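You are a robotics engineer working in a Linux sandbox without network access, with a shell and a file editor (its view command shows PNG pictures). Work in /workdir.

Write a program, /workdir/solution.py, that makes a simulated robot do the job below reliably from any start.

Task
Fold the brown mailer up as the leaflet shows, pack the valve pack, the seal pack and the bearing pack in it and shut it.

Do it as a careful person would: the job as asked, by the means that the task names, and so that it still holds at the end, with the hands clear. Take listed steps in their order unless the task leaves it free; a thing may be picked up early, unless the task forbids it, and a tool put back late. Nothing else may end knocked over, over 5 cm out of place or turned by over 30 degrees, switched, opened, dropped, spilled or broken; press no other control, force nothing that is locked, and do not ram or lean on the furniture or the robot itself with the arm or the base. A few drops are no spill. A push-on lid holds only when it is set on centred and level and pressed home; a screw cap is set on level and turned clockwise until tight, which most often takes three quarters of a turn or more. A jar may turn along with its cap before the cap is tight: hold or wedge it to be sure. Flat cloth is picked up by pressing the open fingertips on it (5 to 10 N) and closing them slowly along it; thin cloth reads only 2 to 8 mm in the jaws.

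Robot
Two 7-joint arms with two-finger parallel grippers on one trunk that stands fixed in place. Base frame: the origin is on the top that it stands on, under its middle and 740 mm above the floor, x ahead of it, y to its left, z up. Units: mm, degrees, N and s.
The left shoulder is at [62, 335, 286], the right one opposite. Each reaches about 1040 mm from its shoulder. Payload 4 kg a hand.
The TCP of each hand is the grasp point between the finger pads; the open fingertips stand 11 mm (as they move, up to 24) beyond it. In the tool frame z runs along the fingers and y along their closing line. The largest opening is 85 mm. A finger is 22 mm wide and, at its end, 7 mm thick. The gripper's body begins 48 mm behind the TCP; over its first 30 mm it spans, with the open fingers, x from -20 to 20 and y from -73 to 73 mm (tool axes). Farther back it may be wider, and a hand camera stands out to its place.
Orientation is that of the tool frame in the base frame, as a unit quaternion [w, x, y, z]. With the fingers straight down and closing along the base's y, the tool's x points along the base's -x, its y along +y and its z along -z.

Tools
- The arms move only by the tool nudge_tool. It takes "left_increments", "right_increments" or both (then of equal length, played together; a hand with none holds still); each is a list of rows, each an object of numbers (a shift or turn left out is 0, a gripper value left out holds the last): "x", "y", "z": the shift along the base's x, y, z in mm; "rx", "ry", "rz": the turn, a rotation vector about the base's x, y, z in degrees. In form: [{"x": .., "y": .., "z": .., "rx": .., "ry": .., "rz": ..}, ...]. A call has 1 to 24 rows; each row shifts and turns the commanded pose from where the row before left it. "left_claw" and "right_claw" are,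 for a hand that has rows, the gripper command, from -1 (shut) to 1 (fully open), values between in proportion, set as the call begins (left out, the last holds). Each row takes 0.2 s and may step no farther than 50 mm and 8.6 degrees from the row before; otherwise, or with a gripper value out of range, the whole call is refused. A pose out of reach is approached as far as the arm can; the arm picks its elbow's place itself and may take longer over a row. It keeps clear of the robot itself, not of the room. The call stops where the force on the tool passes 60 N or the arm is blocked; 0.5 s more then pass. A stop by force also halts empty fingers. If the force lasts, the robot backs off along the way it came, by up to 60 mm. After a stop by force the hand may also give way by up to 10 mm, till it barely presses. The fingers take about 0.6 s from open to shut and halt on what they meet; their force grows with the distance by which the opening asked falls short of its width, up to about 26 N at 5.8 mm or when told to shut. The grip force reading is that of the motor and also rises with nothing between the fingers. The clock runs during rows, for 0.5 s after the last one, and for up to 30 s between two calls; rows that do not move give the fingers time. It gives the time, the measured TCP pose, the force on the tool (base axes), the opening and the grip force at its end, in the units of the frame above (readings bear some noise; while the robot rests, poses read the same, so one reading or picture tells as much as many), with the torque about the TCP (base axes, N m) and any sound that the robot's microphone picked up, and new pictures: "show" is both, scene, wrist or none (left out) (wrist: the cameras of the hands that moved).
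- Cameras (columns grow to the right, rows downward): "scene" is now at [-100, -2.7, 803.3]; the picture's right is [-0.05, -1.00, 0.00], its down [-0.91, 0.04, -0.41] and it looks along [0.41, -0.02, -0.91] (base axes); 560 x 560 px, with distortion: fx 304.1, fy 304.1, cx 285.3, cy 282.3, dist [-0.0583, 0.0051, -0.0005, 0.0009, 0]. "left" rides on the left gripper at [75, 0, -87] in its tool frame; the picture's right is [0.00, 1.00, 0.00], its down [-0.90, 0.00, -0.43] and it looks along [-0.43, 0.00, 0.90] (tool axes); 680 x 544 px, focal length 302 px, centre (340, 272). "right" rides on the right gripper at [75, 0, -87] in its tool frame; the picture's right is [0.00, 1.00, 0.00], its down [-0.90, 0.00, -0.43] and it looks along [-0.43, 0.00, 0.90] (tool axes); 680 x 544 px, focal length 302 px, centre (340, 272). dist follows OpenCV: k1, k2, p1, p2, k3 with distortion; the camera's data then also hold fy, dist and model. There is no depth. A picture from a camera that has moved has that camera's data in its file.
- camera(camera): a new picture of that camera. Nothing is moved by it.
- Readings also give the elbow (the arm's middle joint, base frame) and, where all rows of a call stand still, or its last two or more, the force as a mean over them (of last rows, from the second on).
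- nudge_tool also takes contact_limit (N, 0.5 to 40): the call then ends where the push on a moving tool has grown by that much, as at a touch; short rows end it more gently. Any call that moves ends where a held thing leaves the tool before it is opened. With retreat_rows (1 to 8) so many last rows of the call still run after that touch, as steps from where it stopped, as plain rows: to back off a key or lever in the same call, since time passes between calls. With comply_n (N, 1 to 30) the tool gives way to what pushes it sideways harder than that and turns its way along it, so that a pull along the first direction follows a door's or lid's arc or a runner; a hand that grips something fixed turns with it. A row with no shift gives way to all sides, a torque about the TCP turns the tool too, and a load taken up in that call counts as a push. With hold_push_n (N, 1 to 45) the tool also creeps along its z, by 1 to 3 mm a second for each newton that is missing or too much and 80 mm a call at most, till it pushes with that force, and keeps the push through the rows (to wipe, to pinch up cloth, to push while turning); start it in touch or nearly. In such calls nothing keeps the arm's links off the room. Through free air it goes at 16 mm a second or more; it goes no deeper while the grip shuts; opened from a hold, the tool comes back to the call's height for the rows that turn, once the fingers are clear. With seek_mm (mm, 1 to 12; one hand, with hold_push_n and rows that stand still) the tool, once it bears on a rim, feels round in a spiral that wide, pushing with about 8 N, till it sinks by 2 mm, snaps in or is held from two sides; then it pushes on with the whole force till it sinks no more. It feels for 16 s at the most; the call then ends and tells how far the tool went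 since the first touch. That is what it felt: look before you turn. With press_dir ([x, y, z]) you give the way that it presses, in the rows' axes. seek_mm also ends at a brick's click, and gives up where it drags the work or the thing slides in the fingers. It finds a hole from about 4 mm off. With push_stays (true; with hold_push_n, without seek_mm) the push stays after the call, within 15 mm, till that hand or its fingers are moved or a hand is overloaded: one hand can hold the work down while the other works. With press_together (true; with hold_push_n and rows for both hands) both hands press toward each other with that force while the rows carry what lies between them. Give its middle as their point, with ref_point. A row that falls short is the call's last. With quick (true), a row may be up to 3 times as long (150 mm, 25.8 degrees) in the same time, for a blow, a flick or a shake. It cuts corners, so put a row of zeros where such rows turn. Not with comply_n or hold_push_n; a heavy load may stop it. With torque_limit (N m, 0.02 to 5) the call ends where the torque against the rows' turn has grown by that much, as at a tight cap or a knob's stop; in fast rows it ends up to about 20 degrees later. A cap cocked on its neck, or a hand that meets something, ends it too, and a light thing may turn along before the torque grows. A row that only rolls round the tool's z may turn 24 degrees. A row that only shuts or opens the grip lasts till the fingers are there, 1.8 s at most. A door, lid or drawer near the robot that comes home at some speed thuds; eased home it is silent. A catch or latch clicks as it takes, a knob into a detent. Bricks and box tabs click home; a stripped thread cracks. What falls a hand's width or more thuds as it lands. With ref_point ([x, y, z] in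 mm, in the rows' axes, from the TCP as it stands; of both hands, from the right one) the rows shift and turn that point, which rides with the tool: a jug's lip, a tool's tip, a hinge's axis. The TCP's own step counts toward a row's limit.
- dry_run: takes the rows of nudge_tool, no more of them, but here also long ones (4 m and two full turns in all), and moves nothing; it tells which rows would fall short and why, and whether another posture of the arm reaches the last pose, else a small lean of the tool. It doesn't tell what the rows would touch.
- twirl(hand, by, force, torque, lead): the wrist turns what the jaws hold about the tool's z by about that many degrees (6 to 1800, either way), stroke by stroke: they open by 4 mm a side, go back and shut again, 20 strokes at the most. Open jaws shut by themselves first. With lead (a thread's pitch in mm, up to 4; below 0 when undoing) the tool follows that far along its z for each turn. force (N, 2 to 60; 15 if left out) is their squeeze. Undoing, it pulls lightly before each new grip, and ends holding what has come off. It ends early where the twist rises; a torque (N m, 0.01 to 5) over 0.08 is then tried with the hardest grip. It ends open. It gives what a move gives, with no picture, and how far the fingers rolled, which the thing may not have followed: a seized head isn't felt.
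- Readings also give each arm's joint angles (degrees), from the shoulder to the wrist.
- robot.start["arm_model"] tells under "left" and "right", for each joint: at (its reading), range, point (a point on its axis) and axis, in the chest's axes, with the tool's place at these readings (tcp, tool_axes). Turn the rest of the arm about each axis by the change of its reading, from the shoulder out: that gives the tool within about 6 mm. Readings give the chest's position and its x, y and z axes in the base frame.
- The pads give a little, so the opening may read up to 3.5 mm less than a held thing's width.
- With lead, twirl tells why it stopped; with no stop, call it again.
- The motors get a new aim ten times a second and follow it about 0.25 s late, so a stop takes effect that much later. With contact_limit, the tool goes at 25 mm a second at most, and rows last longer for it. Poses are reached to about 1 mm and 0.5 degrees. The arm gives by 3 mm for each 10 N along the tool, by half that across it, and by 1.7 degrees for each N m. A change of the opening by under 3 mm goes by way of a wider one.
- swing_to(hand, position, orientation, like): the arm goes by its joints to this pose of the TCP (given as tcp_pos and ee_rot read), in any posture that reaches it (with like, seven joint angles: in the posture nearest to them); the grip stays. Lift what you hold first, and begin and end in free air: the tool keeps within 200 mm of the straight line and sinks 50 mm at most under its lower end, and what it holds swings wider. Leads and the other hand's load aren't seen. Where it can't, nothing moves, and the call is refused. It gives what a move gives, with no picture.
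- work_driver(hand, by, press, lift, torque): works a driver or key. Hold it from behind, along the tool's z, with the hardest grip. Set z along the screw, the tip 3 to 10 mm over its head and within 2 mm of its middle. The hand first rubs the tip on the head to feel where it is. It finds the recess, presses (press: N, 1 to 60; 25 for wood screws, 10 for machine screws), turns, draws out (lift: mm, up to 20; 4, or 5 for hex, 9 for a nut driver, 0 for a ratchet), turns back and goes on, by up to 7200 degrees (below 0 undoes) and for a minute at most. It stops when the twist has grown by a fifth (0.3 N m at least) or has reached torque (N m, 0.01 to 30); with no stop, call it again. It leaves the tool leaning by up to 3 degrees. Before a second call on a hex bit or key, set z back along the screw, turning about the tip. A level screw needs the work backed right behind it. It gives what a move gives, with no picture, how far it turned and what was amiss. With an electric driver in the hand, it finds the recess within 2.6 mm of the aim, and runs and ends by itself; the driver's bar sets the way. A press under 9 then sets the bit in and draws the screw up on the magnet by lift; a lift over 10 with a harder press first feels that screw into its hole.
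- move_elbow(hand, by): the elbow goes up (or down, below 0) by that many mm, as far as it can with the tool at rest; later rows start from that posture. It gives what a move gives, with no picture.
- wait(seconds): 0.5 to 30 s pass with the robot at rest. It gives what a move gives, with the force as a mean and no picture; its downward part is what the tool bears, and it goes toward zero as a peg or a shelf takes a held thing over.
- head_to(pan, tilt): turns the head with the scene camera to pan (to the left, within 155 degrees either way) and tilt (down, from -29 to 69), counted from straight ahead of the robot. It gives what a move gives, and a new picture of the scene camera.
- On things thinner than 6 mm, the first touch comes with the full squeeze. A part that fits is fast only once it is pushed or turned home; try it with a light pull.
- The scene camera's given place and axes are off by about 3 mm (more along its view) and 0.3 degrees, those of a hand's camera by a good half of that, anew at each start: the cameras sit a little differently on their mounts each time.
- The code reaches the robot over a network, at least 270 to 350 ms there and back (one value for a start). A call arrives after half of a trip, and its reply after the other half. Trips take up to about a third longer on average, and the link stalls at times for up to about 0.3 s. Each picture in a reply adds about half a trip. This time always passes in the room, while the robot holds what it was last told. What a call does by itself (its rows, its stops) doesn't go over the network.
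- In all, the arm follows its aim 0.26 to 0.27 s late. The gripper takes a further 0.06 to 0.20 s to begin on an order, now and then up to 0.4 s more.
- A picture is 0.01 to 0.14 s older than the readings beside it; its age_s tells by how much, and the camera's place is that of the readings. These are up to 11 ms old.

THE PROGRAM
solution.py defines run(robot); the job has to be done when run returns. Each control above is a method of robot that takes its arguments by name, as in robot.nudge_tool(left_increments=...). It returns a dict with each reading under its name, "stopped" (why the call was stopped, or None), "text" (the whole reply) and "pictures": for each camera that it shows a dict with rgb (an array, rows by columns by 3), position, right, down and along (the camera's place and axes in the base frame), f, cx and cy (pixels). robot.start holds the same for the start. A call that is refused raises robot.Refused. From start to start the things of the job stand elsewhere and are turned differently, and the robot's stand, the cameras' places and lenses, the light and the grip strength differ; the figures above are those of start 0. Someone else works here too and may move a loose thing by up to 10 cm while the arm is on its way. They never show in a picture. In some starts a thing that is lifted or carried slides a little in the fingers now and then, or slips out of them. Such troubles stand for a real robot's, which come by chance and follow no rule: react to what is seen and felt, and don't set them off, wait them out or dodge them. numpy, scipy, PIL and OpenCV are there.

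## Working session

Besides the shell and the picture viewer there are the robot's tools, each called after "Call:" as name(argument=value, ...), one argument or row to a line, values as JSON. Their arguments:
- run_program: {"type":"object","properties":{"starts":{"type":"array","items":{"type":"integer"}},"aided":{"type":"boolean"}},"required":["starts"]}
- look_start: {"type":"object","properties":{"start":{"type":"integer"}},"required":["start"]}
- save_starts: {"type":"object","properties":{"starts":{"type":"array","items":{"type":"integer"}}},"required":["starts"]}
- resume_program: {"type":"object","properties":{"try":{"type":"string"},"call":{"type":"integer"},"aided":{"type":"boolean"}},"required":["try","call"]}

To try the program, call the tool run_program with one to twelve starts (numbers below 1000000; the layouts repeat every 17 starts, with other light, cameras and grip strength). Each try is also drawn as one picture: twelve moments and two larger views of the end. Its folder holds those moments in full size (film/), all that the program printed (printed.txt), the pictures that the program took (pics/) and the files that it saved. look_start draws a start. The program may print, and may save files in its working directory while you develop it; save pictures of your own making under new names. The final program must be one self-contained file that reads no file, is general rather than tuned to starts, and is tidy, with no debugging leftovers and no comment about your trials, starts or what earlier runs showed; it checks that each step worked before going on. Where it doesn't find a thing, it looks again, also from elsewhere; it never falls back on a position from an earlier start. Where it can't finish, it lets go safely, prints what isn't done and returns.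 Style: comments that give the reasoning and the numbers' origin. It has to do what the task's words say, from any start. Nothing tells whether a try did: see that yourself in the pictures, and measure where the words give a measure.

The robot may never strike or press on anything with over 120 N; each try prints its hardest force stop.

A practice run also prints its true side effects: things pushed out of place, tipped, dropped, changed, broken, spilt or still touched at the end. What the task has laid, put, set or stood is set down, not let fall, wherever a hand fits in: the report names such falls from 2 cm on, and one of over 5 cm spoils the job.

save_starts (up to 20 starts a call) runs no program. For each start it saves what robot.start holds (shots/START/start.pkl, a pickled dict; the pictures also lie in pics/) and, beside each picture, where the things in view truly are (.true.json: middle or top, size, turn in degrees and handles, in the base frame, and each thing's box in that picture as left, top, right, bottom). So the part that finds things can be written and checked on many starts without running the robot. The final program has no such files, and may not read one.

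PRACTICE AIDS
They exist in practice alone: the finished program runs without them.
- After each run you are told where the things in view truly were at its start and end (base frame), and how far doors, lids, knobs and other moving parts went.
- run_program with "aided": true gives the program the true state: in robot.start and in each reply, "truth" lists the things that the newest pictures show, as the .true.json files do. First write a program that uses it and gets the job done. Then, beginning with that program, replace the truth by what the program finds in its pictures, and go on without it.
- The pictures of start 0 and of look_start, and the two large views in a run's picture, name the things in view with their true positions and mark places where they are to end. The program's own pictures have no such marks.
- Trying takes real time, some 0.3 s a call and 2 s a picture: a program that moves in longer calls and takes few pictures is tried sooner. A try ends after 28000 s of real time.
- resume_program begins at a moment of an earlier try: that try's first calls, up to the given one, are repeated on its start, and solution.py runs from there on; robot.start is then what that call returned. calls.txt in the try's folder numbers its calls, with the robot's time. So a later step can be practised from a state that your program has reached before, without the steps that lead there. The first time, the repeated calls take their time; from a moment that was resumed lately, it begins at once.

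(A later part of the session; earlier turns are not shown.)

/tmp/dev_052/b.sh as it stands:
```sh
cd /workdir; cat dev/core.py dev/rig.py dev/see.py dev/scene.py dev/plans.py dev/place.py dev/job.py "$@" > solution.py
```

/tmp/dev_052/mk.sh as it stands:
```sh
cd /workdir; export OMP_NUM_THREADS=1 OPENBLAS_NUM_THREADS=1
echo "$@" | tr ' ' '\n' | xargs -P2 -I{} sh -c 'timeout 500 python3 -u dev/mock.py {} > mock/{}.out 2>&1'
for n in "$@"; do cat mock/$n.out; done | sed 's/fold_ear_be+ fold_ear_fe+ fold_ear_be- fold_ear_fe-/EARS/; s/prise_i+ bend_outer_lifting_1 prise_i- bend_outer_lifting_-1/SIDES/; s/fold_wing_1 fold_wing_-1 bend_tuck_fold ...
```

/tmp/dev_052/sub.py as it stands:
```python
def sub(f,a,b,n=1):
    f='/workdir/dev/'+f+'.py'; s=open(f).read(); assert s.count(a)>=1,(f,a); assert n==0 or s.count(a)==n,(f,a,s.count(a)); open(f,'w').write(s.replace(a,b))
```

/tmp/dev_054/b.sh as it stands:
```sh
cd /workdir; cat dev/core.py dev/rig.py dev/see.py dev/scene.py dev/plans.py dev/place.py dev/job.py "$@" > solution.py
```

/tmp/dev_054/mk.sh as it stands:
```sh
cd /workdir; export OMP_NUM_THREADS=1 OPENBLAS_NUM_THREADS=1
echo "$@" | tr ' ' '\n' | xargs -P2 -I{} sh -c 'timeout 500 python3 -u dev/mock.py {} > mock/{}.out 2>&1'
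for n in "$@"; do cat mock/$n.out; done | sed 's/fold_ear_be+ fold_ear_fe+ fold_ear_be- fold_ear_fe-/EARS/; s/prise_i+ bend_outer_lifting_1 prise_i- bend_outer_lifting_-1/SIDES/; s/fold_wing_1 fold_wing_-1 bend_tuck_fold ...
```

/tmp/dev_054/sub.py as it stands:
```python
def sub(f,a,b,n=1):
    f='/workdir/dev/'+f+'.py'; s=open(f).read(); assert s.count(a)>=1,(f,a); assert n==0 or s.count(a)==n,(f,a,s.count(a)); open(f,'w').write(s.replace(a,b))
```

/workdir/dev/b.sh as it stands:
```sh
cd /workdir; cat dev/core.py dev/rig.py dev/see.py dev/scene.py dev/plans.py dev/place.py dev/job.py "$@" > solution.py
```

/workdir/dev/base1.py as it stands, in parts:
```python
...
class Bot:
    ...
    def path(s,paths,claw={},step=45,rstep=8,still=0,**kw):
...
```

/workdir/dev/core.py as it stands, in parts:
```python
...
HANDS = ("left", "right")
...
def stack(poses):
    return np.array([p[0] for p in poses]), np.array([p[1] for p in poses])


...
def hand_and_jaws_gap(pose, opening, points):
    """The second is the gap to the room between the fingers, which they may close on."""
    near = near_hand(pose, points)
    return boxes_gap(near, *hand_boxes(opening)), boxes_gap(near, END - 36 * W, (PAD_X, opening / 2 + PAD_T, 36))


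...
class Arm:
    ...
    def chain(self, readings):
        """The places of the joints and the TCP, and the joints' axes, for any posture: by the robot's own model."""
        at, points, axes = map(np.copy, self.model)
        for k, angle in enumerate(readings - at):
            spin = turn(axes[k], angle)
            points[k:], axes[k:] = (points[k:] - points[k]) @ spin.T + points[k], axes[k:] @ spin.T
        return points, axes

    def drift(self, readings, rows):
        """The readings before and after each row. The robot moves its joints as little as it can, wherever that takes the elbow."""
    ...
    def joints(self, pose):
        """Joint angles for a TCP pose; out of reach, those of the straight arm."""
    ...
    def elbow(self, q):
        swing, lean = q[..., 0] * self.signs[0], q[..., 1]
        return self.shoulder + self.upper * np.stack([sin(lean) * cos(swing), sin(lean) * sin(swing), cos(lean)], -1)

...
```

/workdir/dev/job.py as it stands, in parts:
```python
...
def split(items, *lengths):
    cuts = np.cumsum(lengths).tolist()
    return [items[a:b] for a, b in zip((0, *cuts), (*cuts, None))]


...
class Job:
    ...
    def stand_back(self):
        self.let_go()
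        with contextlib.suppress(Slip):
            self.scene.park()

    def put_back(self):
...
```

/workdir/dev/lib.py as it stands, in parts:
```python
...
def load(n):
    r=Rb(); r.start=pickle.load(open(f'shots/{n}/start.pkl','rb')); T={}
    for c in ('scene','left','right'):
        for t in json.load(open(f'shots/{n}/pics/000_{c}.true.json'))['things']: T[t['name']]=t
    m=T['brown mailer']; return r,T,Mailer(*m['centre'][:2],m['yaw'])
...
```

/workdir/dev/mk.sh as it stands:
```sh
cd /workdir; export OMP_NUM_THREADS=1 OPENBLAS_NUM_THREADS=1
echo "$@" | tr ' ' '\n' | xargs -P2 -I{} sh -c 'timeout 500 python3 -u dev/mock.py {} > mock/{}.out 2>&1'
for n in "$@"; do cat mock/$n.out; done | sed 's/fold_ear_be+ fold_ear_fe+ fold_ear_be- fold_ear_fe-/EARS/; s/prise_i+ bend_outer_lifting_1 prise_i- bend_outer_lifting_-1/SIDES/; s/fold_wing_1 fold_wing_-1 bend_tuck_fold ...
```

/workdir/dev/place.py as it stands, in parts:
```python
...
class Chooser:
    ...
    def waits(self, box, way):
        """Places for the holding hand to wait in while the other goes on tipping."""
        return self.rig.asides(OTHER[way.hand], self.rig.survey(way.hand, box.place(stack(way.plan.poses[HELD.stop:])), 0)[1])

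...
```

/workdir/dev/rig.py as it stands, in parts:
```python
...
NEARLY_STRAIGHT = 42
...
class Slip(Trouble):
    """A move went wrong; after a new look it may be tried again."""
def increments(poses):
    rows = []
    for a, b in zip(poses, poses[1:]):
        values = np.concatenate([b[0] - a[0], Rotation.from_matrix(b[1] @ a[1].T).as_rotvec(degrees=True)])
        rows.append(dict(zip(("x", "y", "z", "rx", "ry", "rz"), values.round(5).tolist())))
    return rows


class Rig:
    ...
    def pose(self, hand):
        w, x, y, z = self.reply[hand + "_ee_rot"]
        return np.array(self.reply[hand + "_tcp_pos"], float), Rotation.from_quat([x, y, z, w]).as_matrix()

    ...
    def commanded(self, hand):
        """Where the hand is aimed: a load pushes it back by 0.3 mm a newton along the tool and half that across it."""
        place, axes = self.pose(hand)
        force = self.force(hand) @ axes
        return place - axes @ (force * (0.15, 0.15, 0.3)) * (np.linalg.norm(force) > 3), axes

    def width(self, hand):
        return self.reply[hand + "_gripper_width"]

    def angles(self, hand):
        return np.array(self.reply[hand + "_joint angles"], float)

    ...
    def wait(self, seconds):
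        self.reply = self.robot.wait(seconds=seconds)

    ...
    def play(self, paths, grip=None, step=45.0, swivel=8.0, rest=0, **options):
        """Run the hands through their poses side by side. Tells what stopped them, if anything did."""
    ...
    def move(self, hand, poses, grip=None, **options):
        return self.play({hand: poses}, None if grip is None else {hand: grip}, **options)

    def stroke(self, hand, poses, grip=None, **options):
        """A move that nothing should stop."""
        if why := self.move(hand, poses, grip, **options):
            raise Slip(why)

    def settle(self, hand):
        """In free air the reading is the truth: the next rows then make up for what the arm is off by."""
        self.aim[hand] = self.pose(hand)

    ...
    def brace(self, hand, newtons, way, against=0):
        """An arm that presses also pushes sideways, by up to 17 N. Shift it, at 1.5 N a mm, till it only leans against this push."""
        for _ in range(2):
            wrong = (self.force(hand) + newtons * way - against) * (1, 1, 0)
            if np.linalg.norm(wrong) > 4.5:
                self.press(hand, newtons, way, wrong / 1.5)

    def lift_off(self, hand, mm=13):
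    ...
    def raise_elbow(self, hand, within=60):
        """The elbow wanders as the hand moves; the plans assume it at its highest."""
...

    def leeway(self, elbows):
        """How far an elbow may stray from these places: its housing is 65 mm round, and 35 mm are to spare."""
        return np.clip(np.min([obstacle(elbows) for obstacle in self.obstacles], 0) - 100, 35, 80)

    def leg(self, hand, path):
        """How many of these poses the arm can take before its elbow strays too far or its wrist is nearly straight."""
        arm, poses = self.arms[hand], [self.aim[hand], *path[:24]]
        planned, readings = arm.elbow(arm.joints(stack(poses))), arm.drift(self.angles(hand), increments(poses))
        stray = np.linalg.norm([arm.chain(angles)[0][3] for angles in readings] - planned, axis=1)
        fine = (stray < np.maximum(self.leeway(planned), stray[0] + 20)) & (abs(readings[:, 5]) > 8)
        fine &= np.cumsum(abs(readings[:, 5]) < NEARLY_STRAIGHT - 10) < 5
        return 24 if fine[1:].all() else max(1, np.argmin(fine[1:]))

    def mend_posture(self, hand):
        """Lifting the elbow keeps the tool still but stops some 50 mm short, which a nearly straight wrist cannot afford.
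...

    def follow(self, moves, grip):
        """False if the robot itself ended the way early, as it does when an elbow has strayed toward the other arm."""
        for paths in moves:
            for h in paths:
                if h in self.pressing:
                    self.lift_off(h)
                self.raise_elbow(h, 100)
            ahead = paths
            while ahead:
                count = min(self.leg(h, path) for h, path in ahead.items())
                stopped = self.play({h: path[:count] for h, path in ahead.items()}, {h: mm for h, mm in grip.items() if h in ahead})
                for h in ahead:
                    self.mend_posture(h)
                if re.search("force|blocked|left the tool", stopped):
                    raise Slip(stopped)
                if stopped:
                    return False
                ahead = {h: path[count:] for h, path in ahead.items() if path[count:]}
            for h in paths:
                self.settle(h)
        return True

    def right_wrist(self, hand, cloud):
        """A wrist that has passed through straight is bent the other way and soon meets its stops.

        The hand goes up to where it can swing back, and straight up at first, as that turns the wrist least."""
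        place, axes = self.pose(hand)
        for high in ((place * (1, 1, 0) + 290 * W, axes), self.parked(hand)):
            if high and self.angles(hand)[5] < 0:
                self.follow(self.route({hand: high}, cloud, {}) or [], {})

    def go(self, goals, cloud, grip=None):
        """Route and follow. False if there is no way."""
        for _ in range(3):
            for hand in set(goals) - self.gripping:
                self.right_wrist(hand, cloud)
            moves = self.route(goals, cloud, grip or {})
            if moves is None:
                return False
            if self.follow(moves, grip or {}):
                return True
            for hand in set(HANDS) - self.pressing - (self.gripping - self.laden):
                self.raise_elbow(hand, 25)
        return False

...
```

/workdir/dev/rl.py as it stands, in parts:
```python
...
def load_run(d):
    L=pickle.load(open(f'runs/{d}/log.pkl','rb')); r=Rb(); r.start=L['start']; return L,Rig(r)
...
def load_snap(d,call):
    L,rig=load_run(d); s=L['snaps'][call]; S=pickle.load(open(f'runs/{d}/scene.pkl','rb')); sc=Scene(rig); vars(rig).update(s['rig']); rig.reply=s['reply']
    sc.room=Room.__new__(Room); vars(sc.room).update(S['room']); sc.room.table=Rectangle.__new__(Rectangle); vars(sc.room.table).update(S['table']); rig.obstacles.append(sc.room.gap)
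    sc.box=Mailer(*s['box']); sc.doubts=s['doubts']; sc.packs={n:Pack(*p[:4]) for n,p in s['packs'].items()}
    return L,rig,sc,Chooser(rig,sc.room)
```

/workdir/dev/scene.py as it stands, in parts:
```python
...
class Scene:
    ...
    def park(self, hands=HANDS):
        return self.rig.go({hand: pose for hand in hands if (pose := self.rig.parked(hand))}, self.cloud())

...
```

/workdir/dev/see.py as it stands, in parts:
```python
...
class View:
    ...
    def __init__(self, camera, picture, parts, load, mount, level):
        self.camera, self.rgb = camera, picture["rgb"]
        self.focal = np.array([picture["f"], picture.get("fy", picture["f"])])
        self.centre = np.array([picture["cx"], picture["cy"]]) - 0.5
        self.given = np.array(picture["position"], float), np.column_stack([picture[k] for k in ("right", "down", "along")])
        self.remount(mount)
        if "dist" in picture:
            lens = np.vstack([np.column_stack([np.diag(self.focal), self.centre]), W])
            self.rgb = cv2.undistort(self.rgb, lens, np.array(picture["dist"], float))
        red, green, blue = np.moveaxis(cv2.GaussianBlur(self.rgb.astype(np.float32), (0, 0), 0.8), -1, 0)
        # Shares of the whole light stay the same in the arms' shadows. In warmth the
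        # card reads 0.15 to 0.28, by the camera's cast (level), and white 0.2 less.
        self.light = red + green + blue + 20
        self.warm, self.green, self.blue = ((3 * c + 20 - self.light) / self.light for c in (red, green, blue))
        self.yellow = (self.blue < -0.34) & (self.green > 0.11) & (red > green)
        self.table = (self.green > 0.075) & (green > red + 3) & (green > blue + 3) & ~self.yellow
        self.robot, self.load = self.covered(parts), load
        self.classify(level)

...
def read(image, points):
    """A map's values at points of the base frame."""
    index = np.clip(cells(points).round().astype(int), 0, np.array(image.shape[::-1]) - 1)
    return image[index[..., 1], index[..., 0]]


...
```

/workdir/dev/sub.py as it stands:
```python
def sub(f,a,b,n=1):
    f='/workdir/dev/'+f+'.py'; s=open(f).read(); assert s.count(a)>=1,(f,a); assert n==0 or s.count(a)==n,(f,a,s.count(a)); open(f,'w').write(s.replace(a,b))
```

View /workdir/pics/m.png

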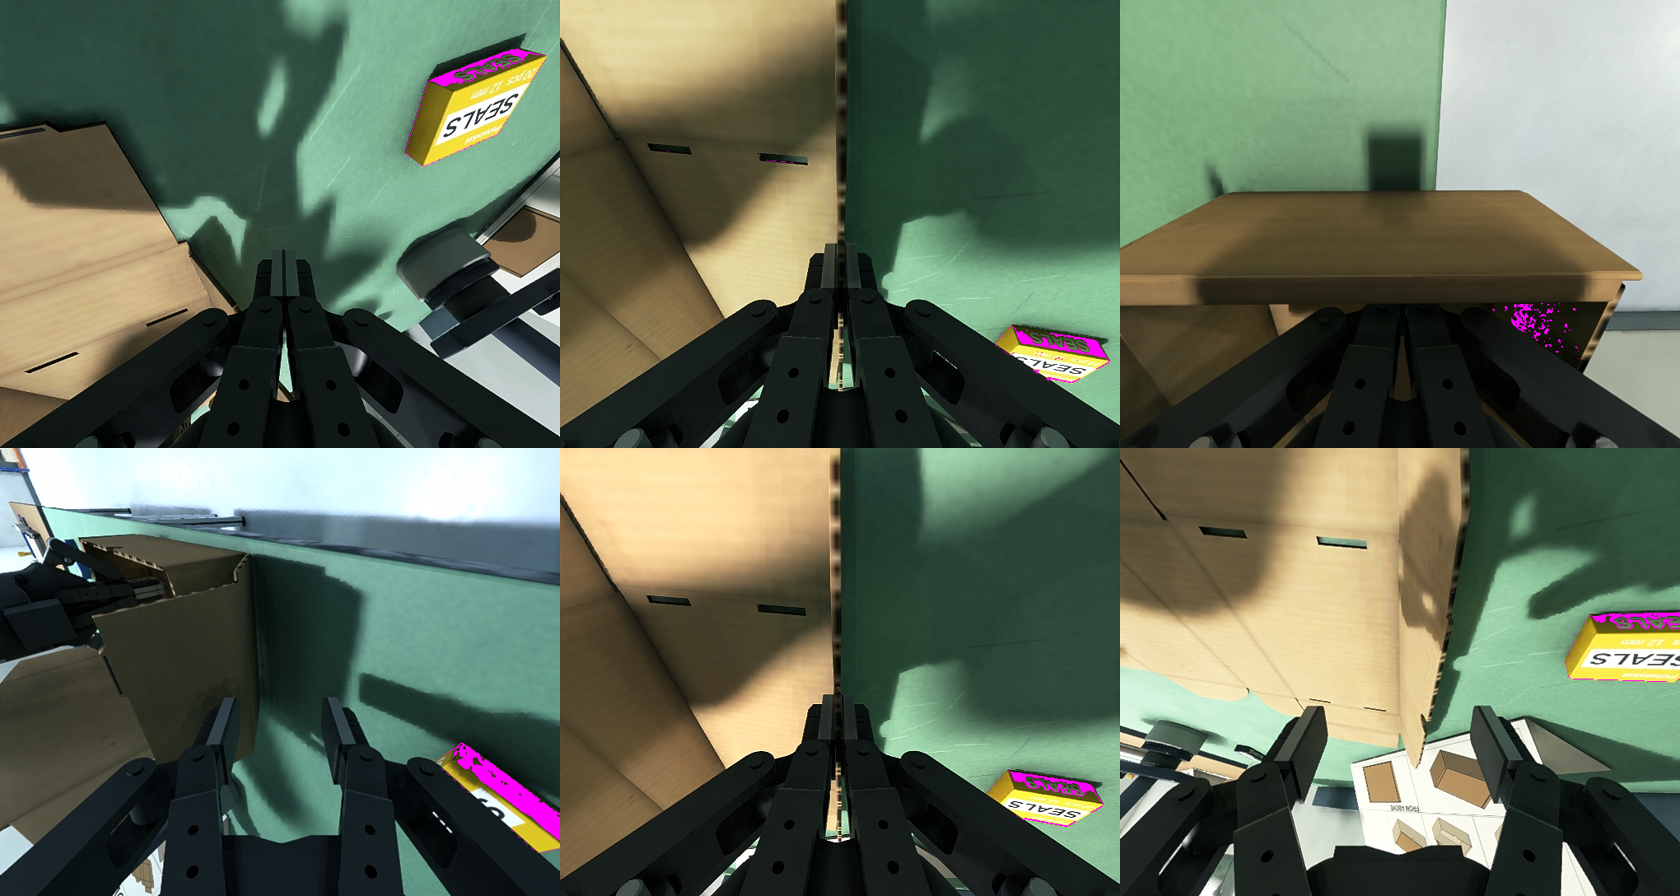

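```bash
cd /workdir; cat > /tmp/ed.py <<'E'
exec(open('dev/sub.py').read())
sub('see',"""(self.green > 0.11) & (red > green)
""","""(self.green > 0.11) & (red > 0.88 * green)
""")
sub('rig','''    def stroke(self, hand, poses, grip=None, **options):
        """A move that nothing should stop."""
        if why := self.move(hand, poses, grip, **options):
            raise Slip(why)
''','''    def stroke(self, hand, poses, grip=None, rest=0, **options):
        """A move that nothing should stop. It pauses to lift an elbow that would stray to within 35 mm of the room."""
        while poses:
            elbows, planned, _ = self.foresee(hand, poses)
            close = (self.clearance(elbows) < 35) & (np.linalg.norm(elbows - planned, axis=1) > 45)
            count = max(1, np.argmax([*close[1:], True]))
            now, poses = poses[:count], poses[count:]
            if why := self.move(hand, now, grip, rest=0 if poses else rest, **options):
                raise Slip(why)
            if poses:
                self.raise_elbow(hand, 35)
''')
sub('rig','''    def leeway(self, elbows):
        """How far an elbow may stray from these places: its housing is 65 mm round, and 35 mm are to spare."""
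        return np.clip(np.min([obstacle(elbows) for obstacle in self.obstacles], 0) - 100, 35, 80)

    def leg(self, hand, path):
        """How many of these poses the arm can take before its elbow strays too far or its wrist is nearly straight."""
        arm, poses = self.arms[hand], [self.aim[hand], *path[:24]]
        planned, readings = arm.elbow(arm.joints(stack(poses))), arm.drift(self.angles(hand), increments(poses))
        stray = np.linalg.norm([arm.chain(angles)[0][3] for angles in readings] - planned, axis=1)
        fine = (stray < np.maximum(self.leeway(planned), stray[0] + 20)) & (abs(readings[:, 5]) > 8)
        fine &= np.cumsum(abs(readings[:, 5]) < NEARLY_STRAIGHT - 10) < 5
        return 24 if fine[1:].all() else max(1, np.argmin(fine[1:]))
''','''    def clearance(self, elbows):
        """From the room to an elbow's housing, which is 65 mm round."""
        return np.min([obstacle(elbows) for obstacle in self.obstacles], 0) - 65

    def leeway(self, elbows):
        """How far an elbow may stray from these places, with 35 mm to spare."""
        return np.clip(self.clearance(elbows) - 35, 35, 80)

    def foresee(self, hand, path):
        """Now and at each pose ahead: where the elbow will be, where the plans assume it, and the wrist's bend."""
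        arm, poses = self.arms[hand], [self.aim[hand], *path]
        readings = arm.drift(self.angles(hand), increments(poses))
        return np.array([arm.chain(angles)[0][3] for angles in readings]), arm.elbow(arm.joints(stack(poses))), abs(readings[:, 5])

    def leg(self, hand, path):
        """How many of these poses the arm can take before its elbow strays too far or its wrist is nearly straight."""
        elbows, planned, bend = self.foresee(hand, path[:24])
        stray = np.linalg.norm(elbows - planned, axis=1)
        fine = (stray < np.maximum(self.leeway(planned), stray[0] + 20)) & (bend > 8) & (np.cumsum(bend < NEARLY_STRAIGHT - 10) < 5)
        return 24 if fine[1:].all() else max(1, np.argmin(fine[1:]))

    def astride(self, hand, path, cloud):
        """How many of these poses the hand needs to get its fingers 12 mm clear; closing sooner, they could take card along."""
        gaps = (hand_and_jaws_gap(pose, self.opening[hand], cloud)[1] for pose in [self.aim[hand], *path])
        return next((k for k, mm in enumerate(gaps) if mm > 12), len(path))
''')
sub('rig','''    def follow(self, moves, grip):''','''    def follow(self, moves, cloud, grip):''')
sub('rig','''                count = min(self.leg(h, path) for h, path in ahead.items())
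                stopped = self.play({h: path[:count] for h, path in ahead.items()}, {h: mm for h, mm in grip.items() if h in ahead})
''','''                waits = {h: self.astride(h, path, cloud) for h, path in ahead.items() if grip.get(h, 85) < self.opening[h]}
                count = min(min(self.leg(h, path), waits.get(h) or 24) for h, path in ahead.items())
                jaws = {h: mm for h, mm in grip.items() if h in ahead and not waits.get(h)}
                stopped = self.play({h: path[:count] for h, path in ahead.items()}, jaws)
''')
sub('rig','''            for h in paths:
                self.settle(h)
        return True
''','''            for h in paths:
                if grip.get(h, 85) < self.opening[h]:
                    self.move(h, [self.aim[h]], grip[h])
                self.settle(h)
        return True
''')
sub('rig','''or [], {})''','''or [], cloud, {})''')
sub('rig','''if self.follow(moves, grip or {}):''','''if self.follow(moves, cloud, grip or {}):''')
E
python3 /tmp/ed.py; grep -n "follow(" dev/*.py | grep -v job_old; cat dev/mock.py | head -120; grep -n -B3 -A25 "would meet" runs/063_start141/log.txt | cut -c1-260 | head -80
```

```text
dev/e2.py:12:    rig.follow(rig.route({hand:path[0]},j.cloud(),{hand:42}),{hand:42})
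dev/e2.py:22:    j.rig.follow(j.rig.route({h:j.rig.parked(h) for h in HANDS},j.cloud(),{}),{}); see()
dev/rig.py:312:    def follow(self, moves, cloud, grip):
dev/rig.py:345:                self.follow(self.route({hand: high}, cloud, {}) or [], cloud, {})
dev/rig.py:355:            if self.follow(moves, cloud, grip or {}):
# offline stand-in for the robot: kinematics only; vision is stubbed
import os, pickle, json, numpy as np
from scipy.spatial.transform import Rotation
os.chdir('/workdir')
class Mock:
    class Refused(Exception): pass
    def __init__(s,n,ns):
        s.ns=ns; run='_' in n; s.start=pickle.load(open(f'runs/{n}/log.pkl','rb'))['start'] if run else pickle.load(open(f'/workdir/shots/{n}/start.pkl','rb')); s.t=0; s.calls=0
        s.d=pickle.load(open(f'runs/{n}/scene.pkl' if run else f'data/scene{n}.pkl','rb')); s.start|=s.d['reply']; s.start.pop('truth',None)
        s.arms={h:ns['Arm'](s.start,h) for h in ('left','right')}
        s.P={}; s.w={'left':85,'right':85}
        for h in s.arms:
            w,x,y,z=s.start[h+'_ee_rot']; s.P[h]=(np.array(s.start[h+'_tcp_pos']),Rotation.from_quat([x,y,z,w]).as_matrix())
    def reply(s,stopped=None):
        r=dict(s.start); r['stopped']=stopped; r['text']='click click'; r['time_s']=s.t; s.calls+=1; r['pictures']={}
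        for h,(p,R) in s.P.items():
            x,y,z,w=Rotation.from_matrix(R).as_quat(); r[h+'_tcp_pos']=list(p); r[h+'_ee_rot']=[w,x,y,z]; r[h+'_gripper_width']=max(s.w[h],3)
            r[h+'_joint angles']=list(s.arms[h].joints(s.P[h])); r[h+'_elbow']=s.arms[h].elbow(s.arms[h].joints(s.P[h]))
        return r
    def nudge_tool(s,**k):
        n=0; worst={}
        for h in s.P:
            if h+'_claw' in k: s.w[h]=(k[h+'_claw']+1)*42.5
            n=max(n,len(k.get(h+'_increments',[])))
        assert 1<=n<=24
        stop=None
        if k.get('contact_limit',9)<4: n=max(1,int(n*(.6 if n<10 else .93))); stop='touch'
        for i in range(n):
            B={}
            for h in s.P:
                if h+'_increments' in k:
                    r=k[h+'_increments'][i]; d=np.array([r.get(a,0) for a in ('x','y','z','rx','ry','rz')])
                    assert np.linalg.norm(d[:3])<=50 and np.linalg.norm(d[3:])<=8.6
                    s.P[h]=(s.P[h][0]+d[:3],Rotation.from_rotvec(d[3:],degrees=True).as_matrix()@s.P[h][1])
                j=s.arms[h].joints(s.P[h])
                sl=s.arms[h].slack(j)
                if sl<0: worst[h]=min(worst.get(h,(99,)),(round(sl),str(j.round())))
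                B[h]=s.arms[h].balls(s.P[h],j,s.w[h])
                g=(s.ns['post_gap'](B[h][6:,:3])-B[h][6:,3]).min()
                if g<0: worst[h+' post']=min(worst.get(h+' post',(99,)),(round(g),))
            g=s.ns['ball_gap'](*B.values())
            if g<0: worst['arms']=min(worst.get('arms',(99,)),(round(g),))
        s.t+=n*.2+.9
        if worst: s.ns['say']('!! MOCK call',s.calls,worst,brief=True)
        return s.reply(stop)
    def move_elbow(s,**k): return s.reply()
    def swing_to(s,**k): return s.reply()
    def wait(s,seconds): s.t+=seconds; return s.reply()
def build(n,log):
    src=''.join(open(f'dev/{f}.py').read() for f in 'core rig see scene plans place job'.split())
    ns={'MOCK':True,'LOG':log,'TAIL':99}; exec(compile(src,'solution.py','exec'),ns); m=Mock(n,ns); S=ns['Scene']; d=m.d
    def survey(sc):
        sc.room=ns['Room'].__new__(ns['Room']); vars(sc.room).update(d['room']); sc.room.table=ns['Rectangle'].__new__(ns['Rectangle']); vars(sc.room.table).update(d['table'])
        sc.box=ns['Mailer'](*d['box']); sc.packs={k:ns['Pack'](*p[:4]) for k,p in d['packs'].items()}; sc.rig.obstacles.append(sc.room.gap); sc.park()
    def look(sc): m.t+=2.5; return sc.box
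    def search(sc,name,last=None): m.t+=2.5; return last
    S.survey,S.look,S.search=survey,look,search
    R=ns['Rig']; w=R.width; J=ns['Job']; c=J.reach_over; held=[0]
    def reach_over(j,name,t): r=c(j,name,t); held[0]=r[1].jaws[0]; return r
    J.reach_over=reach_over; R.width=lambda r,h: held[0] if h in r.gripping and held[0] else w(r,h); cy=J.carry
    def carry(j,*a):
        try: return cy(j,*a)
        finally: held[0]=0
    J.carry=carry
    bite=[np.zeros(3)]; R.force=lambda r,h: np.array([0,0,34.]) if h in r.pressing else bite[0]; R.commanded=lambda r,h: r.pose(h)
    def brace(r,h,n,way,against=np.zeros(3)): bite[0]=-against/.45
    R.brace=brace; pr=J.prise
    def prise(j,p):
        pr(j,p); bite[0]=np.zeros(3)
    J.prise=prise
    def press_home(j,h,p): j.rig.stroke(h,[p]*2,0); j.rig.clicks=2; return True
    J.press_home=press_home
    if os.path.exists('data/reh.pkl') and not os.environ.get('FRESH'):
        ns['rehearsal']=lambda:[(ns['Mailer'](0,0,0,f),ns['Step']([ns['Plan'](*p) for p in s[0]],[ns['Plan'](*p) for p in s[1]],g)) for f,s,g in pickle.load(open('data/reh.pkl','rb'))]
    exec(compile(open('dev/dbg.py').read(),'dbg.py','exec'),ns)
    return ns,m
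if __name__=='__main__':
    import sys
    os.makedirs('mock',exist_ok=True)
    for n in sys.argv[1:]:
        ns,m=build(n,f'mock/{n}.txt'); print('start',n,end=': '); ns['run'](m)
```

```bash
cd /workdir; grep -n -i "tuck" runs/063_start141/log.txt | cut -c1-200 | head; grep -n -A28 "^bend tuck" runs/063_start141/log.txt | cut -c1-250 | head -60; (sh dev/mk.sh 063_start141 063_start149 > /tmp/mk.out 2>&1 &)
```

```text
(no output)
```

```bash
cd /workdir; ls runs/063_start141 | head; grep -n '!!' runs/063_start141/log.txt | cut -c1-200; tail -70 runs/063_start141/log.txt | cut -c1-230
```

```text
calls.txt
film
film.png
log.pkl
log.txt
pics
printed.txt
scene.pkl
solution.py
346:  !! Slip the mailer lies elsewhere [415 768s]
353:  !! Slip the arms find no way to work together [422 782s]
355:  !! easier [305 240  66] cpu 1
358:  !! Slip the arms find no way to work together [425 790s]
360:  !! easier [305 240  66] cpu 1
363:  !! Slip the arms find no way to work together [428 796s]
carry seal pack berths [358 655s]
    [359 659s] l[ 304. -264.   95.] F[-1.   0.1  0.5] w71.1 r[-250. -196.  266.] F[ 0.4 -0.6  0.5] w27.7
    elbow [360 660s] left 50 -> 50 1.1s tool 0.0 
  search [363 662s] 3 seal pack [666. 397.   6.] (60, 45, 17) true None
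  grasp left (45,) lean(-0,-0,+u)@[0. 0. 4.] to [325. 285.  11.]
    [364 664s] l[ 304. -264.   41.] F[ 0.4  1.5 -0.2] w71.1
    [365 666s] l[ 303. -263.   13.] F[-0.5 -0.2  0. ] w71.1
    [366 668s] l[ 303. -263.    5.] F[-0.1  0.7  1. ] w43.9
    [367 670s] l[ 303. -263.   91.] F[-0.1  0.   0.3] w43.9
    [368 674s] l[ 54.  -2. 101.] F[ 0.8  0.5 -0.4] w43.9
    swing [369 676s] left [ 52.  16.  21. 137.  27.  34. -29.] [ 35.  16.   0. 136.  34.  37. -38.] 2.0s tool 0.6 
  look[372 677s] (298,237,64) shift 1 edges 328 stray 0.017 n2 cpu 0.5 
    [373 680s] l[54. -3. 83.] F[-0.3  1.1  0. ] w43.9
    [374 684s] l[55. -2. 15.] F[1.3 0.7 1.1] w43.9 stopped in row 16 (left hand): the force on the tool changed by as much as was asked; the commanded pose now l
    [375 686s] l[ 44.  -5. 103.] F[0.3 0.3 0.5] w55.1
carry bearing pack berths [375 686s]
    [376 692s] l[-325.   34.  332.] F[ 0.1 -0.6  0.1] w61.2 r[-250. -196.  266.] F[-0.3  0.1  0.4] w27.7
    [377 694s] l[-352.  -13.   94.] F[-0.3 -0.4 -0.4] w61.2
  search [380 697s] 3 bearing pack [154. -82. 103.] (75, 35, 17) true None
  grasp left (35,) lean(-15,-0,-u)@[0. 0. 5.] to [300. 234.   3.]
    [381 698s] l[-350.   -9.   38.] F[ 0.  -0.3 -0.5] w61.2
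    [382 700s] l[-350.  -10.   10.] F[0.7 0.1 0.3] w61.2
    [383 702s] l[-349.   -9.    6.] F[-0.2  0.8 -1.1] w34.7
    [384 704s] l[-349.   -9.   91.] F[-0.4  0.1 -0.5] w34.7
    [385 710s] l[-1. -1. 95.] F[-0.6  0.4 -0.7] w34.7
  look[388 711s] (298,237,64) shift 0 edges 388 stray 0.018 n2 cpu 0.3 
    [389 714s] l[-1. -5. 76.] F[-0.1 -0.7 -1.2] w34.7
    [390 718s] l[-3. -5.  8.] F[ 0.1 -0.   0.8] w34.7 stopped in row 16 (left hand): the force on the tool changed by as much as was asked; the commanded pose now l
    [391 720s] l[ -2. -12.  95.] F[-0.2  0.6  0. ] w45.0
fold_wing 1 [391 720s]
    [392 727s] l[124.  89. 267.] F[ 0.4 -0.6 -1. ] w0.0 r[-64. -13. 273.] F[-0.5 -0.3 -0.3] w29.6
    [393 729s] l[131. 101. 155.] F[-1.3 -0.8  0.7] w0.0 r[-35.  65. 268.] F[ 0.7 -0.5 -0.6] w29.6
    elbow [394 730s] left 52 -> 52 1.1s tool 0.0 
  way[394 730s] 25 left lean(15,-12,+u)@[129. 101. 155.] hold lean(0,-1,+u)@[-35.  65. 217.]
  look[397 732s] (298,237,64) shift 1 edges 696 stray 0.028 n2 cpu 0.3 
    [398 735s] r[-34.  65. 217.] F[-0.5  0.5 -0.5] w29.6
    [399 736s] r[-34.  65. 217.] F[ 0.9 -0.1  0.7] w2.5
    [400 738s] r[-34.  65. 217.] F[-2.7 -0.3 11.4] w2.5
  look[403 739s] (298,237,64) shift 0 edges 354 stray 0.024 n2 cpu 0.3 
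    [404 743s] l[ 66.  36. 154.] F[ 1.6 -0.9 -0.7] w0.0
    [405 745s] l[ 66.  46. 154.] F[ 0.  -2.3  0.1] w0.0
    [407 757s] l[126.  33. 153.] F[ 0.8  0.4 -0.5] w0.0
  look[410 759s] (298,237,64) shift 2 edges 307 stray 0.023 n4 cpu 1.1 w+=97
fold_wing -1 [410 759s]
    [411 763s] r[-35.  64. 233.] F[0.3 0.4 1.1] w38.1 right hand out of reach, approached as far as the arm can: row 3 (row 3: the arm would mee
    elbow [411 763s] left 82 -> 82 0.0s tool 0.0 
    [412 767s] r[-125.  108.  168.] F[-0.7  3.1 22. ] w3.2 l[ -1.  63. 268.] F[-0.   0.3  0.1] w29.8
  way[412 767s] 26 right lean(-15,-12,+u)@[-129.  104.  154.] hold lean(-0,-0,+u)@[ -0.  66. 217.]
  look[415 768s] (140,236,-25) shift 317 edges 37 stray 0.251 n4 cpu 2.2 w+=98
  !! Slip the mailer lies elsewhere [415 768s]
  look[418 773s] (139,236,-25) shift 1 edges 42 stray 0.246 n6 cpu 4.0 
stand_back [418 773s]
    [419 781s] l[279. 138. 266.] F[-0.5  0.1 -0.1] w29.8 r[ 341. -184.  254.] F[-2.1  1.6 -1. ] w3.1
  look[422 782s] (452,-19,133) shift 633 edges 75 stray 0.160 n6 cpu 3.3 front=94~3
fold_wing -1 [422 782s]
  approach failed: the arms find no way to work together 80 50 []
  !! Slip the arms find no way to work together [422 782s]
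  look[425 790s] (451,-17,133) shift 2 edges 97 stray 0.160 n2 cpu 0.3 front=97~3
  !! easier [305 240  66] cpu 1
fold_wing -1 [425 790s]
  approach failed: the arms find no way to work together 72 50 []
  !! Slip the arms find no way to work together [425 790s]
  look[428 796s] (451,-17,132) shift 1 edges 95 stray 0.166 n2 cpu 0.3 
  !! easier [305 240  66] cpu 1
fold_wing -1 [428 796s]
  approach failed: the arms find no way to work together 80 50 []
  !! Slip the arms find no way to work together [428 796s]
  look[431 802s] (452,-17,132) shift 1 edges 91 stray 0.157 n2 cpu 0.4 front=99~3 w+=101
stand_back [431 802s]
    [432 804s] l[ 192. -170.  266.] F[-0.2  0.3 -0.5] w29.8 r[ 15. 101. 265.] F[ 0.6 -0.  -1.2] w3.1
```

```bash
cd /workdir; cat > /tmp/ed.py <<'E'
exec(open('dev/sub.py').read())
sub('rig','''    def follow(self, moves, cloud, grip):''','''    def check_empty(self, hand):
        """Fingers that have had time to close and still stand wider than they were told to have caught something."""
        caught = lambda: hand not in self.gripping and self.width(hand) > self.opening[hand] + 2
        if caught():
            self.wait(1.5)
        if caught():
            self.move(hand, [self.pose(hand)] * 2, min(self.width(hand) + 30, 85))
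            raise Slip("the fingers caught something on their way")

    def follow(self, moves, cloud, grip):''')
sub('rig','''                for h in ahead:
                    self.mend_posture(h)
''','''                for h in ahead:
                    self.check_empty(h)
                    self.mend_posture(h)
''')
sub('job','''        with contextlib.suppress(Slip):
            self.scene.park()
''','''        for _ in range(2):
            with contextlib.suppress(Slip):
                self.scene.park()
                return
''')
E
python3 /tmp/ed.py
cat > dev/q53.py <<'E'
exec(open('/workdir/dev/rl.py').read())
L,rig,sc,ch=load_snap('063_start141',410)
rig.reply=[x for c,n,k,x in L['replies'] if c==411][0]; rig.aim={h:rig.commanded(h) for h in HANDS}; rig.opening['right']=38; rig.gripping=set(); rig.pressing=set()
cloud=sc.cloud(); print(hand_and_jaws_gap(rig.aim['right'],38,cloud))
k=[k for c,n,k,x in L['replies'] if c==412][0]; p=rig.aim['right']; path=[]
for r in k['right_increments']:
    p=(p[0]+[r['x'],r['y'],r['z']],Rotation.from_rotvec([r['rx'],r['ry'],r['rz']],degrees=True).as_matrix()@p[1]); path.append(p)
print([round(hand_and_jaws_gap(p,38,cloud)[1]) for p in path], rig.astride('right',path,cloud))
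# how far widths stand from what was asked, after calls of 2.5 s or more, in free air
import collections
C=collections.Counter()
for d in sorted(glob.glob('runs/063_*')):
    L=pickle.load(open(d+'/log.pkl','rb')); o={'left':85,'right':85}
    for c,n,k,x in L['replies']:
        if n=='nudge_tool':
            for h in HANDS:
                if h+'_claw' in k: o[h]=(k[h+'_claw']+1)*42.5
                if h+'_increments' in k and len(k[h+'_increments'])>8 and o[h]>0: C[round(x[h+'_gripper_width']-o[h],0)]+=1
print(sorted(C.items()))
E
sh dev/b.sh dev/dbg.py; head -20 dev/lib2.py; python3 dev/q53.py; cat /tmp/mk.out
```

```text
import os; os.environ['PARTS']=os.environ.get('PARTS','core rig see scene plans place')
exec(open('/workdir/dev/lib.py').read())
def scene_data(n):
    f=glob.glob(f'data/scene{n}.pkl')
    return pickle.load(open(f[0],'rb'))
def load_scene(n,rig=None):
    d=scene_data(n); r,T,M=load(n); r.start|=d['reply']; rig=rig or Rig(r); sc=Scene(rig)
    sc.room=Room.__new__(Room); vars(sc.room).update(d['room']); sc.room.table=Rectangle.__new__(Rectangle); vars(sc.room.table).update(d['table'])
    sc.box=Mailer(*d['box']); sc.packs={k:Pack(*p[:4]) for k,p in d['packs'].items()}; rig.obstacles.append(sc.room.gap)
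    return sc
def reh():
    return [(Mailer(0,0,0,f),Step([Plan(*p) for p in s[0]],[Plan(*p) for p in s[1]],g)) for f,s,g in pickle.load(open('data/reh.pkl','rb'))]
def picture(sc,boxes=(),name=None):
    im=np.full(MAP.shape[:2]+(3,),255,np.uint8); im[sc.room.table.inside(MAP)>0]=(170,220,170); im[sc.room.gap(np.dstack([MAP,np.full(MAP.shape[:2],0)]))<0]=(90,90,255)
    im[sc.room.gap(np.dstack([MAP,np.full(MAP.shape[:2],300)]))<0]=(200,200,200)
    for k,b in enumerate([sc.box,*boxes]):
        for f in b.faces()[::2]: cv2.polylines(im,[cells(f).round().astype(np.int32)],True,[(150,80,0),(255,0,0),(0,0,0),(255,0,255)][min(k,3)])
    for p in sc.packs.values(): im[painted([cv2.convexHull(p.corners()[:,:2].astype(np.float32))[:,0]])>0]=(255,150,0)
    for p in ((10,0),(60,333),(60,-333)): cv2.circle(im,tuple(cells(np.array(p)).astype(int).tolist()),12,(0,0,0),-1)
    return im[110:460,90:570][::-1,::-1].copy()
(np.float64(17.576038659847324), np.float64(-8.311714150579537))
[-10, -10, 6, 25, 25, 25, 25, 25, 25, 25, 25, 25, 12, 8, 7, 7] 4
[(-1.0, 10), (0.0, 342), (1.0, 52), (2.0, 5), (3.0, 1), (4.0, 1)]
```

```bash
cd /workdir; cat > dev/q53.py <<'E'
import glob,pickle
for d in sorted(glob.glob('runs/06[13]_*')):
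    L=pickle.load(open(d+'/log.pkl','rb')); o={'left':85,'right':85}; log=open(d+'/log.txt').read().split('\n')
    for c,n,k,x in L['replies']:
        if n=='nudge_tool':
            for h in o:
                if h+'_claw' in k: o[h]=(k[h+'_claw']+1)*42.5
                dw=x[h+'_gripper_width']-o[h]
                if h+'_increments' in k and len(k[h+'_increments'])>5 and (o[h]>0 and dw>1.2 or o[h]==0 and 0.5<dw<2.3):
                    i=next((i for i,l in enumerate(log) if f'[{c} ' in l),None)
                    act=next(l for l in log[:i][::-1] if l and l[0]!=' ') if i else ''
                    print(d[5:],c,h,len(k[h+'_increments']),round(o[h]),round(dw,1),act[:30],'|',log[i+1][:40] if i else '')
E
python3 dev/q53.py | awk '{print}' | head -70; cat /tmp/mk.out
```

```text
061_start102 265 left 7 6 3.4 roll 1 [244 470s] |     [266 511s] l[105.   1.  85.] F[ 0.6 
061_start102 291 right 7 6 3.7 roll -1 [269 512s] |     [292 555s] r[-107.   -0.   84.] F[-0
061_start102 416 right 10 52 1.6 shut [410 789s] |     [419 808s] r[-30. -27.  81.] F[-1.1 
061_start104 266 left 7 6 3.3 roll 1 [244 468s] |     [267 511s] l[103.   9.  10.] F[ 1.5 
061_start104 290 right 7 6 3.3 roll -1 [271 514s] |     [291 560s] r[-104.   11.   10.] F[-2
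061_start105 295 left 7 44 1.8 roll 1 [272 534s] |     [296 582s] l[91. 11. 34.] F[-11.   -
061_start105 324 left 7 6 3.5 roll 1 [304 592s] |     [325 634s] l[106.   1.  85.] F[-0.4 
061_start105 352 right 7 6 3.7 roll -1 [328 635s] |     [353 682s] r[-106.  -14.   82.] F[-0
061_start105 480 left 10 52 1.3 shut [475 925s] |     [481 939s] l[  0. -28.  81.] F[-0.3 
061_start106 248 left 7 44 2.0 roll 1 [233 454s] |     [250 488s] l[95. 13. 23.] F[-0.3 -1.
061_start106 255 left 7 6 3.7 roll 1 [233 454s] |     [256 500s] l[107.  -1.  84.] F[-0.4 
061_start106 473 left 13 52 2.8 shut [466 894s] |     [474 916s] l[ -0. -54. 128.] F[ 0.1 
061_start106 486 left 10 52 1.9 shut [477 918s] |     [487 934s] l[ -0. -29.  82.] F[ 0.2 
061_start107 318 left 7 6 3.2 roll 1 [292 571s] |     [319 631s] l[106.  10.  10.] F[-3.1 
061_start107 334 right 11 44 4.2 roll -1 [323 634s] |     [335 659s] r[-97.   4.  30.] F[-18.1
061_start107 344 right 10 44 2.9 roll -1 [339 663s] |     [345 678s] r[-91.  -3.  27.] F[-9.4 
061_start107 475 right 10 52 2.2 shut [470 921s] |     [476 935s] r[-31. -28.  80.] F[ 1.7 
061_start109 330 left 7 6 3.6 roll 1 [302 558s] |     [331 608s] l[104.  11.  10.] F[ 4.  
061_start109 357 right 7 6 3.5 roll -1 [335 610s] |     [358 655s] r[-106.    1.   84.] F[-0
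061_start109 489 left 8 52 1.7 shut [476 883s] |     [490 906s] l[  0. -32.  83.] F[ 0.8 
061_start109 491 left 13 52 3.6 shut [476 883s] |     [492 911s] l[  1. -55. 126.] F[-0.  
061_start109 500 left 9 52 1.4 shut [495 913s] |     [501 925s] l[ -0. -30.  81.] F[-0.6 
061_start111 329 left 7 6 3.5 roll 1 [307 587s] |     [330 632s] l[104.  11.  10.] F[ 5.  
061_start111 330 left 7 10 1.3 roll 1 [307 587s] |     [331 634s] l[105.  -1.  84.] F[ 0.3 
061_start111 352 right 7 44 1.7 roll -1 [334 636s] |     [353 670s] r[-97.  13.  23.] F[-5.5 
061_start111 357 right 7 6 3.5 roll -1 [334 636s] |     [358 679s] r[-106.   -1.   86.] F[0.
061_start112 313 left 7 6 4.0 roll 1 [284 573s] |     [314 635s] l[106.   1.  86.] F[0.2 0
061_start112 332 right 7 44 1.6 roll -1 [317 636s] |     [333 667s] r[-97.  12.  22.] F[-3.9 
061_start112 337 right 7 6 3.3 roll -1 [317 636s] |     [338 677s] r[-104.   -1.   86.] F[-0
061_start112 457 right 10 52 1.4 shut [452 900s] |     [459 915s] r[-30. -29.  80.] F[-1.  
061_start116 276 left 7 6 3.3 roll 1 [247 463s] |     [277 520s] l[108.  -2.  86.] F[-0.5 
061_start116 294 right 7 44 1.4 roll -1 [280 522s] |     [295 556s] r[-97.  13.  24.] F[ 0.5 
061_start116 299 right 7 6 3.8 roll -1 [280 522s] |     [300 564s] r[-109.   -0.   85.] F[-0
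061_start116 440 left 10 52 2.1 shut [431 836s] |     [442 855s] l[ 31. -30.  81.] F[ 2.1 
061_start118 322 left 7 6 3.7 roll 1 [301 556s] |     [323 599s] l[106.   1.  83.] F[-0.7 
061_start118 489 left 10 52 1.9 shut [484 913s] |     [490 927s] l[ -0. -30.  83.] F[-0.2 
063_start120 264 left 7 6 3.7 roll 1 [238 453s] |     [265 502s] l[105.  10.  10.] F[ 4.8 
063_start120 290 right 7 6 3.5 roll -1 [269 506s] |     [291 551s] r[-104.    9.   11.] F[-7
063_start120 415 left 10 52 1.7 shut [410 790s] |     [417 805s] l[ -1. -28.  95.] F[ 0.6 
063_start122 294 left 11 44 4.1 roll 1 [274 509s] |     [295 545s] l[90. 13. 28.] F[ 1.2 -1.
063_start122 301 left 7 6 3.6 roll 1 [274 509s] |     [302 558s] l[104.  11.  10.] F[ 5.6 
063_start122 302 left 7 10 1.7 roll 1 [274 509s] |     [303 559s] l[106.  -0.  83.] F[-0.1 
063_start122 353 right 7 6 3.8 roll -1 [339 617s] |     [354 647s] r[-104.   -5.   10.] F[-8
063_start122 485 right 10 52 2.7 shut [480 893s] |     [488 909s] r[-30. -27.  81.] F[-0.3 
063_start124 317 left 7 6 3.5 roll 1 [296 549s] |     [318 592s] l[105.   9.  10.] F[-3.5 
063_start124 341 right 7 6 3.7 roll -1 [322 595s] |     [342 636s] r[-103.   -5.   11.] F[-1
063_start124 342 right 7 10 1.4 roll -1 [322 595s] |     [343 638s] r[-107.  -18.   80.] F[-0
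063_start124 474 right 10 52 1.3 shut [469 885s] |     [475 899s] r[-31. -30.  81.] F[ 1.9 
063_start125 355 left 7 6 3.1 roll 1 [323 680s] |     [356 741s] l[103.  11.  11.] F[ 4.4 
063_start125 383 right 7 6 3.5 roll -1 [360 744s] |     [384 794s] r[-104.   10.   10.] F[-3
063_start125 384 right 7 10 1.3 roll -1 [360 744s] |     [385 796s] r[-106.   -1.   86.] F[ 0
063_start125 509 right 10 52 1.3 shut [504 1028s] |     [510 1043s] r[-30. -28.  82.] F[-1.3
063_start127 282 left 7 6 3.4 roll 1 [251 445s] |     [283 504s] l[107.  11.  11.] F[ 8.1 
063_start127 283 left 7 10 1.6 roll 1 [251 445s] |     [284 506s] l[107.   0.  86.] F[-0.5 
063_start127 303 right 11 44 1.4 roll -1 [287 507s] |     [304 544s] r[-92.  13.  28.] F[-1.7 
063_start127 309 right 7 6 3.5 roll -1 [287 507s] |     [310 555s] r[-105.   11.   11.] F[-4
063_start127 310 right 7 10 1.3 roll -1 [287 507s] |     [311 557s] r[-107.   -0.   83.] F[ 0
063_start129 380 left 7 6 3.4 roll 1 [336 644s] |     [381 726s] l[104.  11.  10.] F[ 3.  
063_start129 409 right 7 6 3.6 roll -1 [385 729s] |     [410 775s] r[-104.   10.   10.] F[-2
063_start129 410 right 7 10 1.3 roll -1 [385 729s] |     [411 777s] r[-107.   -1.   84.] F[-0
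063_start129 533 left 10 52 1.5 shut [528 994s] |     [535 1009s] l[ -1. -29.  82.] F[-1.9
063_start130 335 left 7 6 4.0 roll 1 [306 558s] |     [336 611s] l[105.  10.  10.] F[ 4.2 
063_start130 336 left 7 10 1.6 roll 1 [306 558s] |     [337 612s] l[106.   1.  83.] F[ 0.6 
063_start130 357 right 7 44 1.7 roll -1 [340 614s] |     [358 651s] r[-98.  13.  22.] F[-6.  
063_start130 362 right 7 6 3.6 roll -1 [340 614s] |     [363 661s] r[-104.   10.   10.] F[-6
063_start130 363 right 7 10 1.3 roll -1 [340 614s] |     [364 663s] r[-105.   -1.   86.] F[ 0
063_start130 499 left 10 52 1.4 shut [494 921s] |     [501 936s] l[ -0. -29.  80.] F[ 1.2 
063_start132 338 left 7 6 3.5 roll 1 [316 580s] |     [339 623s] l[105.  10.  10.] F[-1.8 
063_start132 364 right 7 6 3.8 roll -1 [343 626s] |     [365 670s] r[-102.    3.   10.] F[-1
063_start132 365 right 7 10 2.3 roll -1 [343 626s] |     [366 672s] r[-106.   -9.   80.] F[0.
```

```bash
cd /workdir; sleep 45; cat /tmp/mk.out; pgrep -f mock.py | wc -l; cat > dev/q54.py <<'E'
# which real calls the stroke rule would have cut (stray > 45 and housing within 35 mm of the room)
exec(open('/workdir/dev/rl.py').read())
for d in sys.argv[1:]:
    L,rig=load_run(d); sn=[k for k in L['snaps'] if k!='taken']
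    if not sn: continue
    L,rig,sc,ch=load_snap(d,min(sn)); prev=None; out=[]
    for c,nm,k,x in L['replies']:
        if nm=='nudge_tool' and prev is not None:
            for h in HANDS:
                if h+'_increments' in k:
                    rig.reply=prev; p=rig.aim[h]=rig.pose(h); path=[]
                    for r in k[h+'_increments']:
                        p=(p[0]+[r['x'],r['y'],r['z']],Rotation.from_rotvec([r['rx'],r['ry'],r['rz']],degrees=True).as_matrix()@p[1]); path.append(p)
                    e,pl,b=rig.foresee(h,path); st=np.linalg.norm(e-pl,axis=1); cl=rig.clearance(e); close=(cl<35)&(st>45)
                    if close[1:].any(): out.append(f"{c}{h[0]}:n{len(path)} first{close[1:].argmax()} cl{cl.min():.0f} st{st.max():.0f}")
        if 'left_joint angles' in x: prev=x
    print(d,len(out),' | '.join(out[:10]))
E
python3 dev/q54.py $(ls runs | grep '^06[13]_')
```

```text
start 063_start141: valve-sp seal-sp bearing-sp prise_front haul drag haul drag tip_floor drag BOX valve-IN seal-IN bearing-IN FLAPS push_lid shut stand_back [217 653s] cpu 40
start 063_start149: valve-sp seal-sp bearing-sp prise_front haul drag haul drag tip_floor drag BOX valve-IN seal-IN bearing-IN FLAPS push_lid shut stand_back [221 661s] cpu 46
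0
061_start102 0 
061_start104 0 
061_start105 1 251r:n22 first0 cl26 st56
061_start106 0 
061_start107 3 192r:n11 first2 cl-2 st284 | 193r:n3 first0 cl24 st257 | 453r:n14 first10 cl26 st187
061_start109 0 
061_start111 0 
061_start112 0 
061_start115 0 
061_start116 0 
061_start118 0 
063_start120 0 
063_start122 0 
063_start124 0 
063_start125 0 
063_start127 0 
063_start129 0 
063_start130 0 
063_start132 0 
063_start134 0 
063_start141 0 
063_start142 0 
063_start149 2 474r:n14 first5 cl-69 st368 | 475r:n3 first0 cl-38 st263
```

```bash
cd /workdir; sh dev/b.sh dev/dbg.py; mkdir -p snap64; cp dev/{core,rig,see,scene,plans,place,job,dbg}.py snap64/; python3 -c "import solution"
```

```text
(no output)
```

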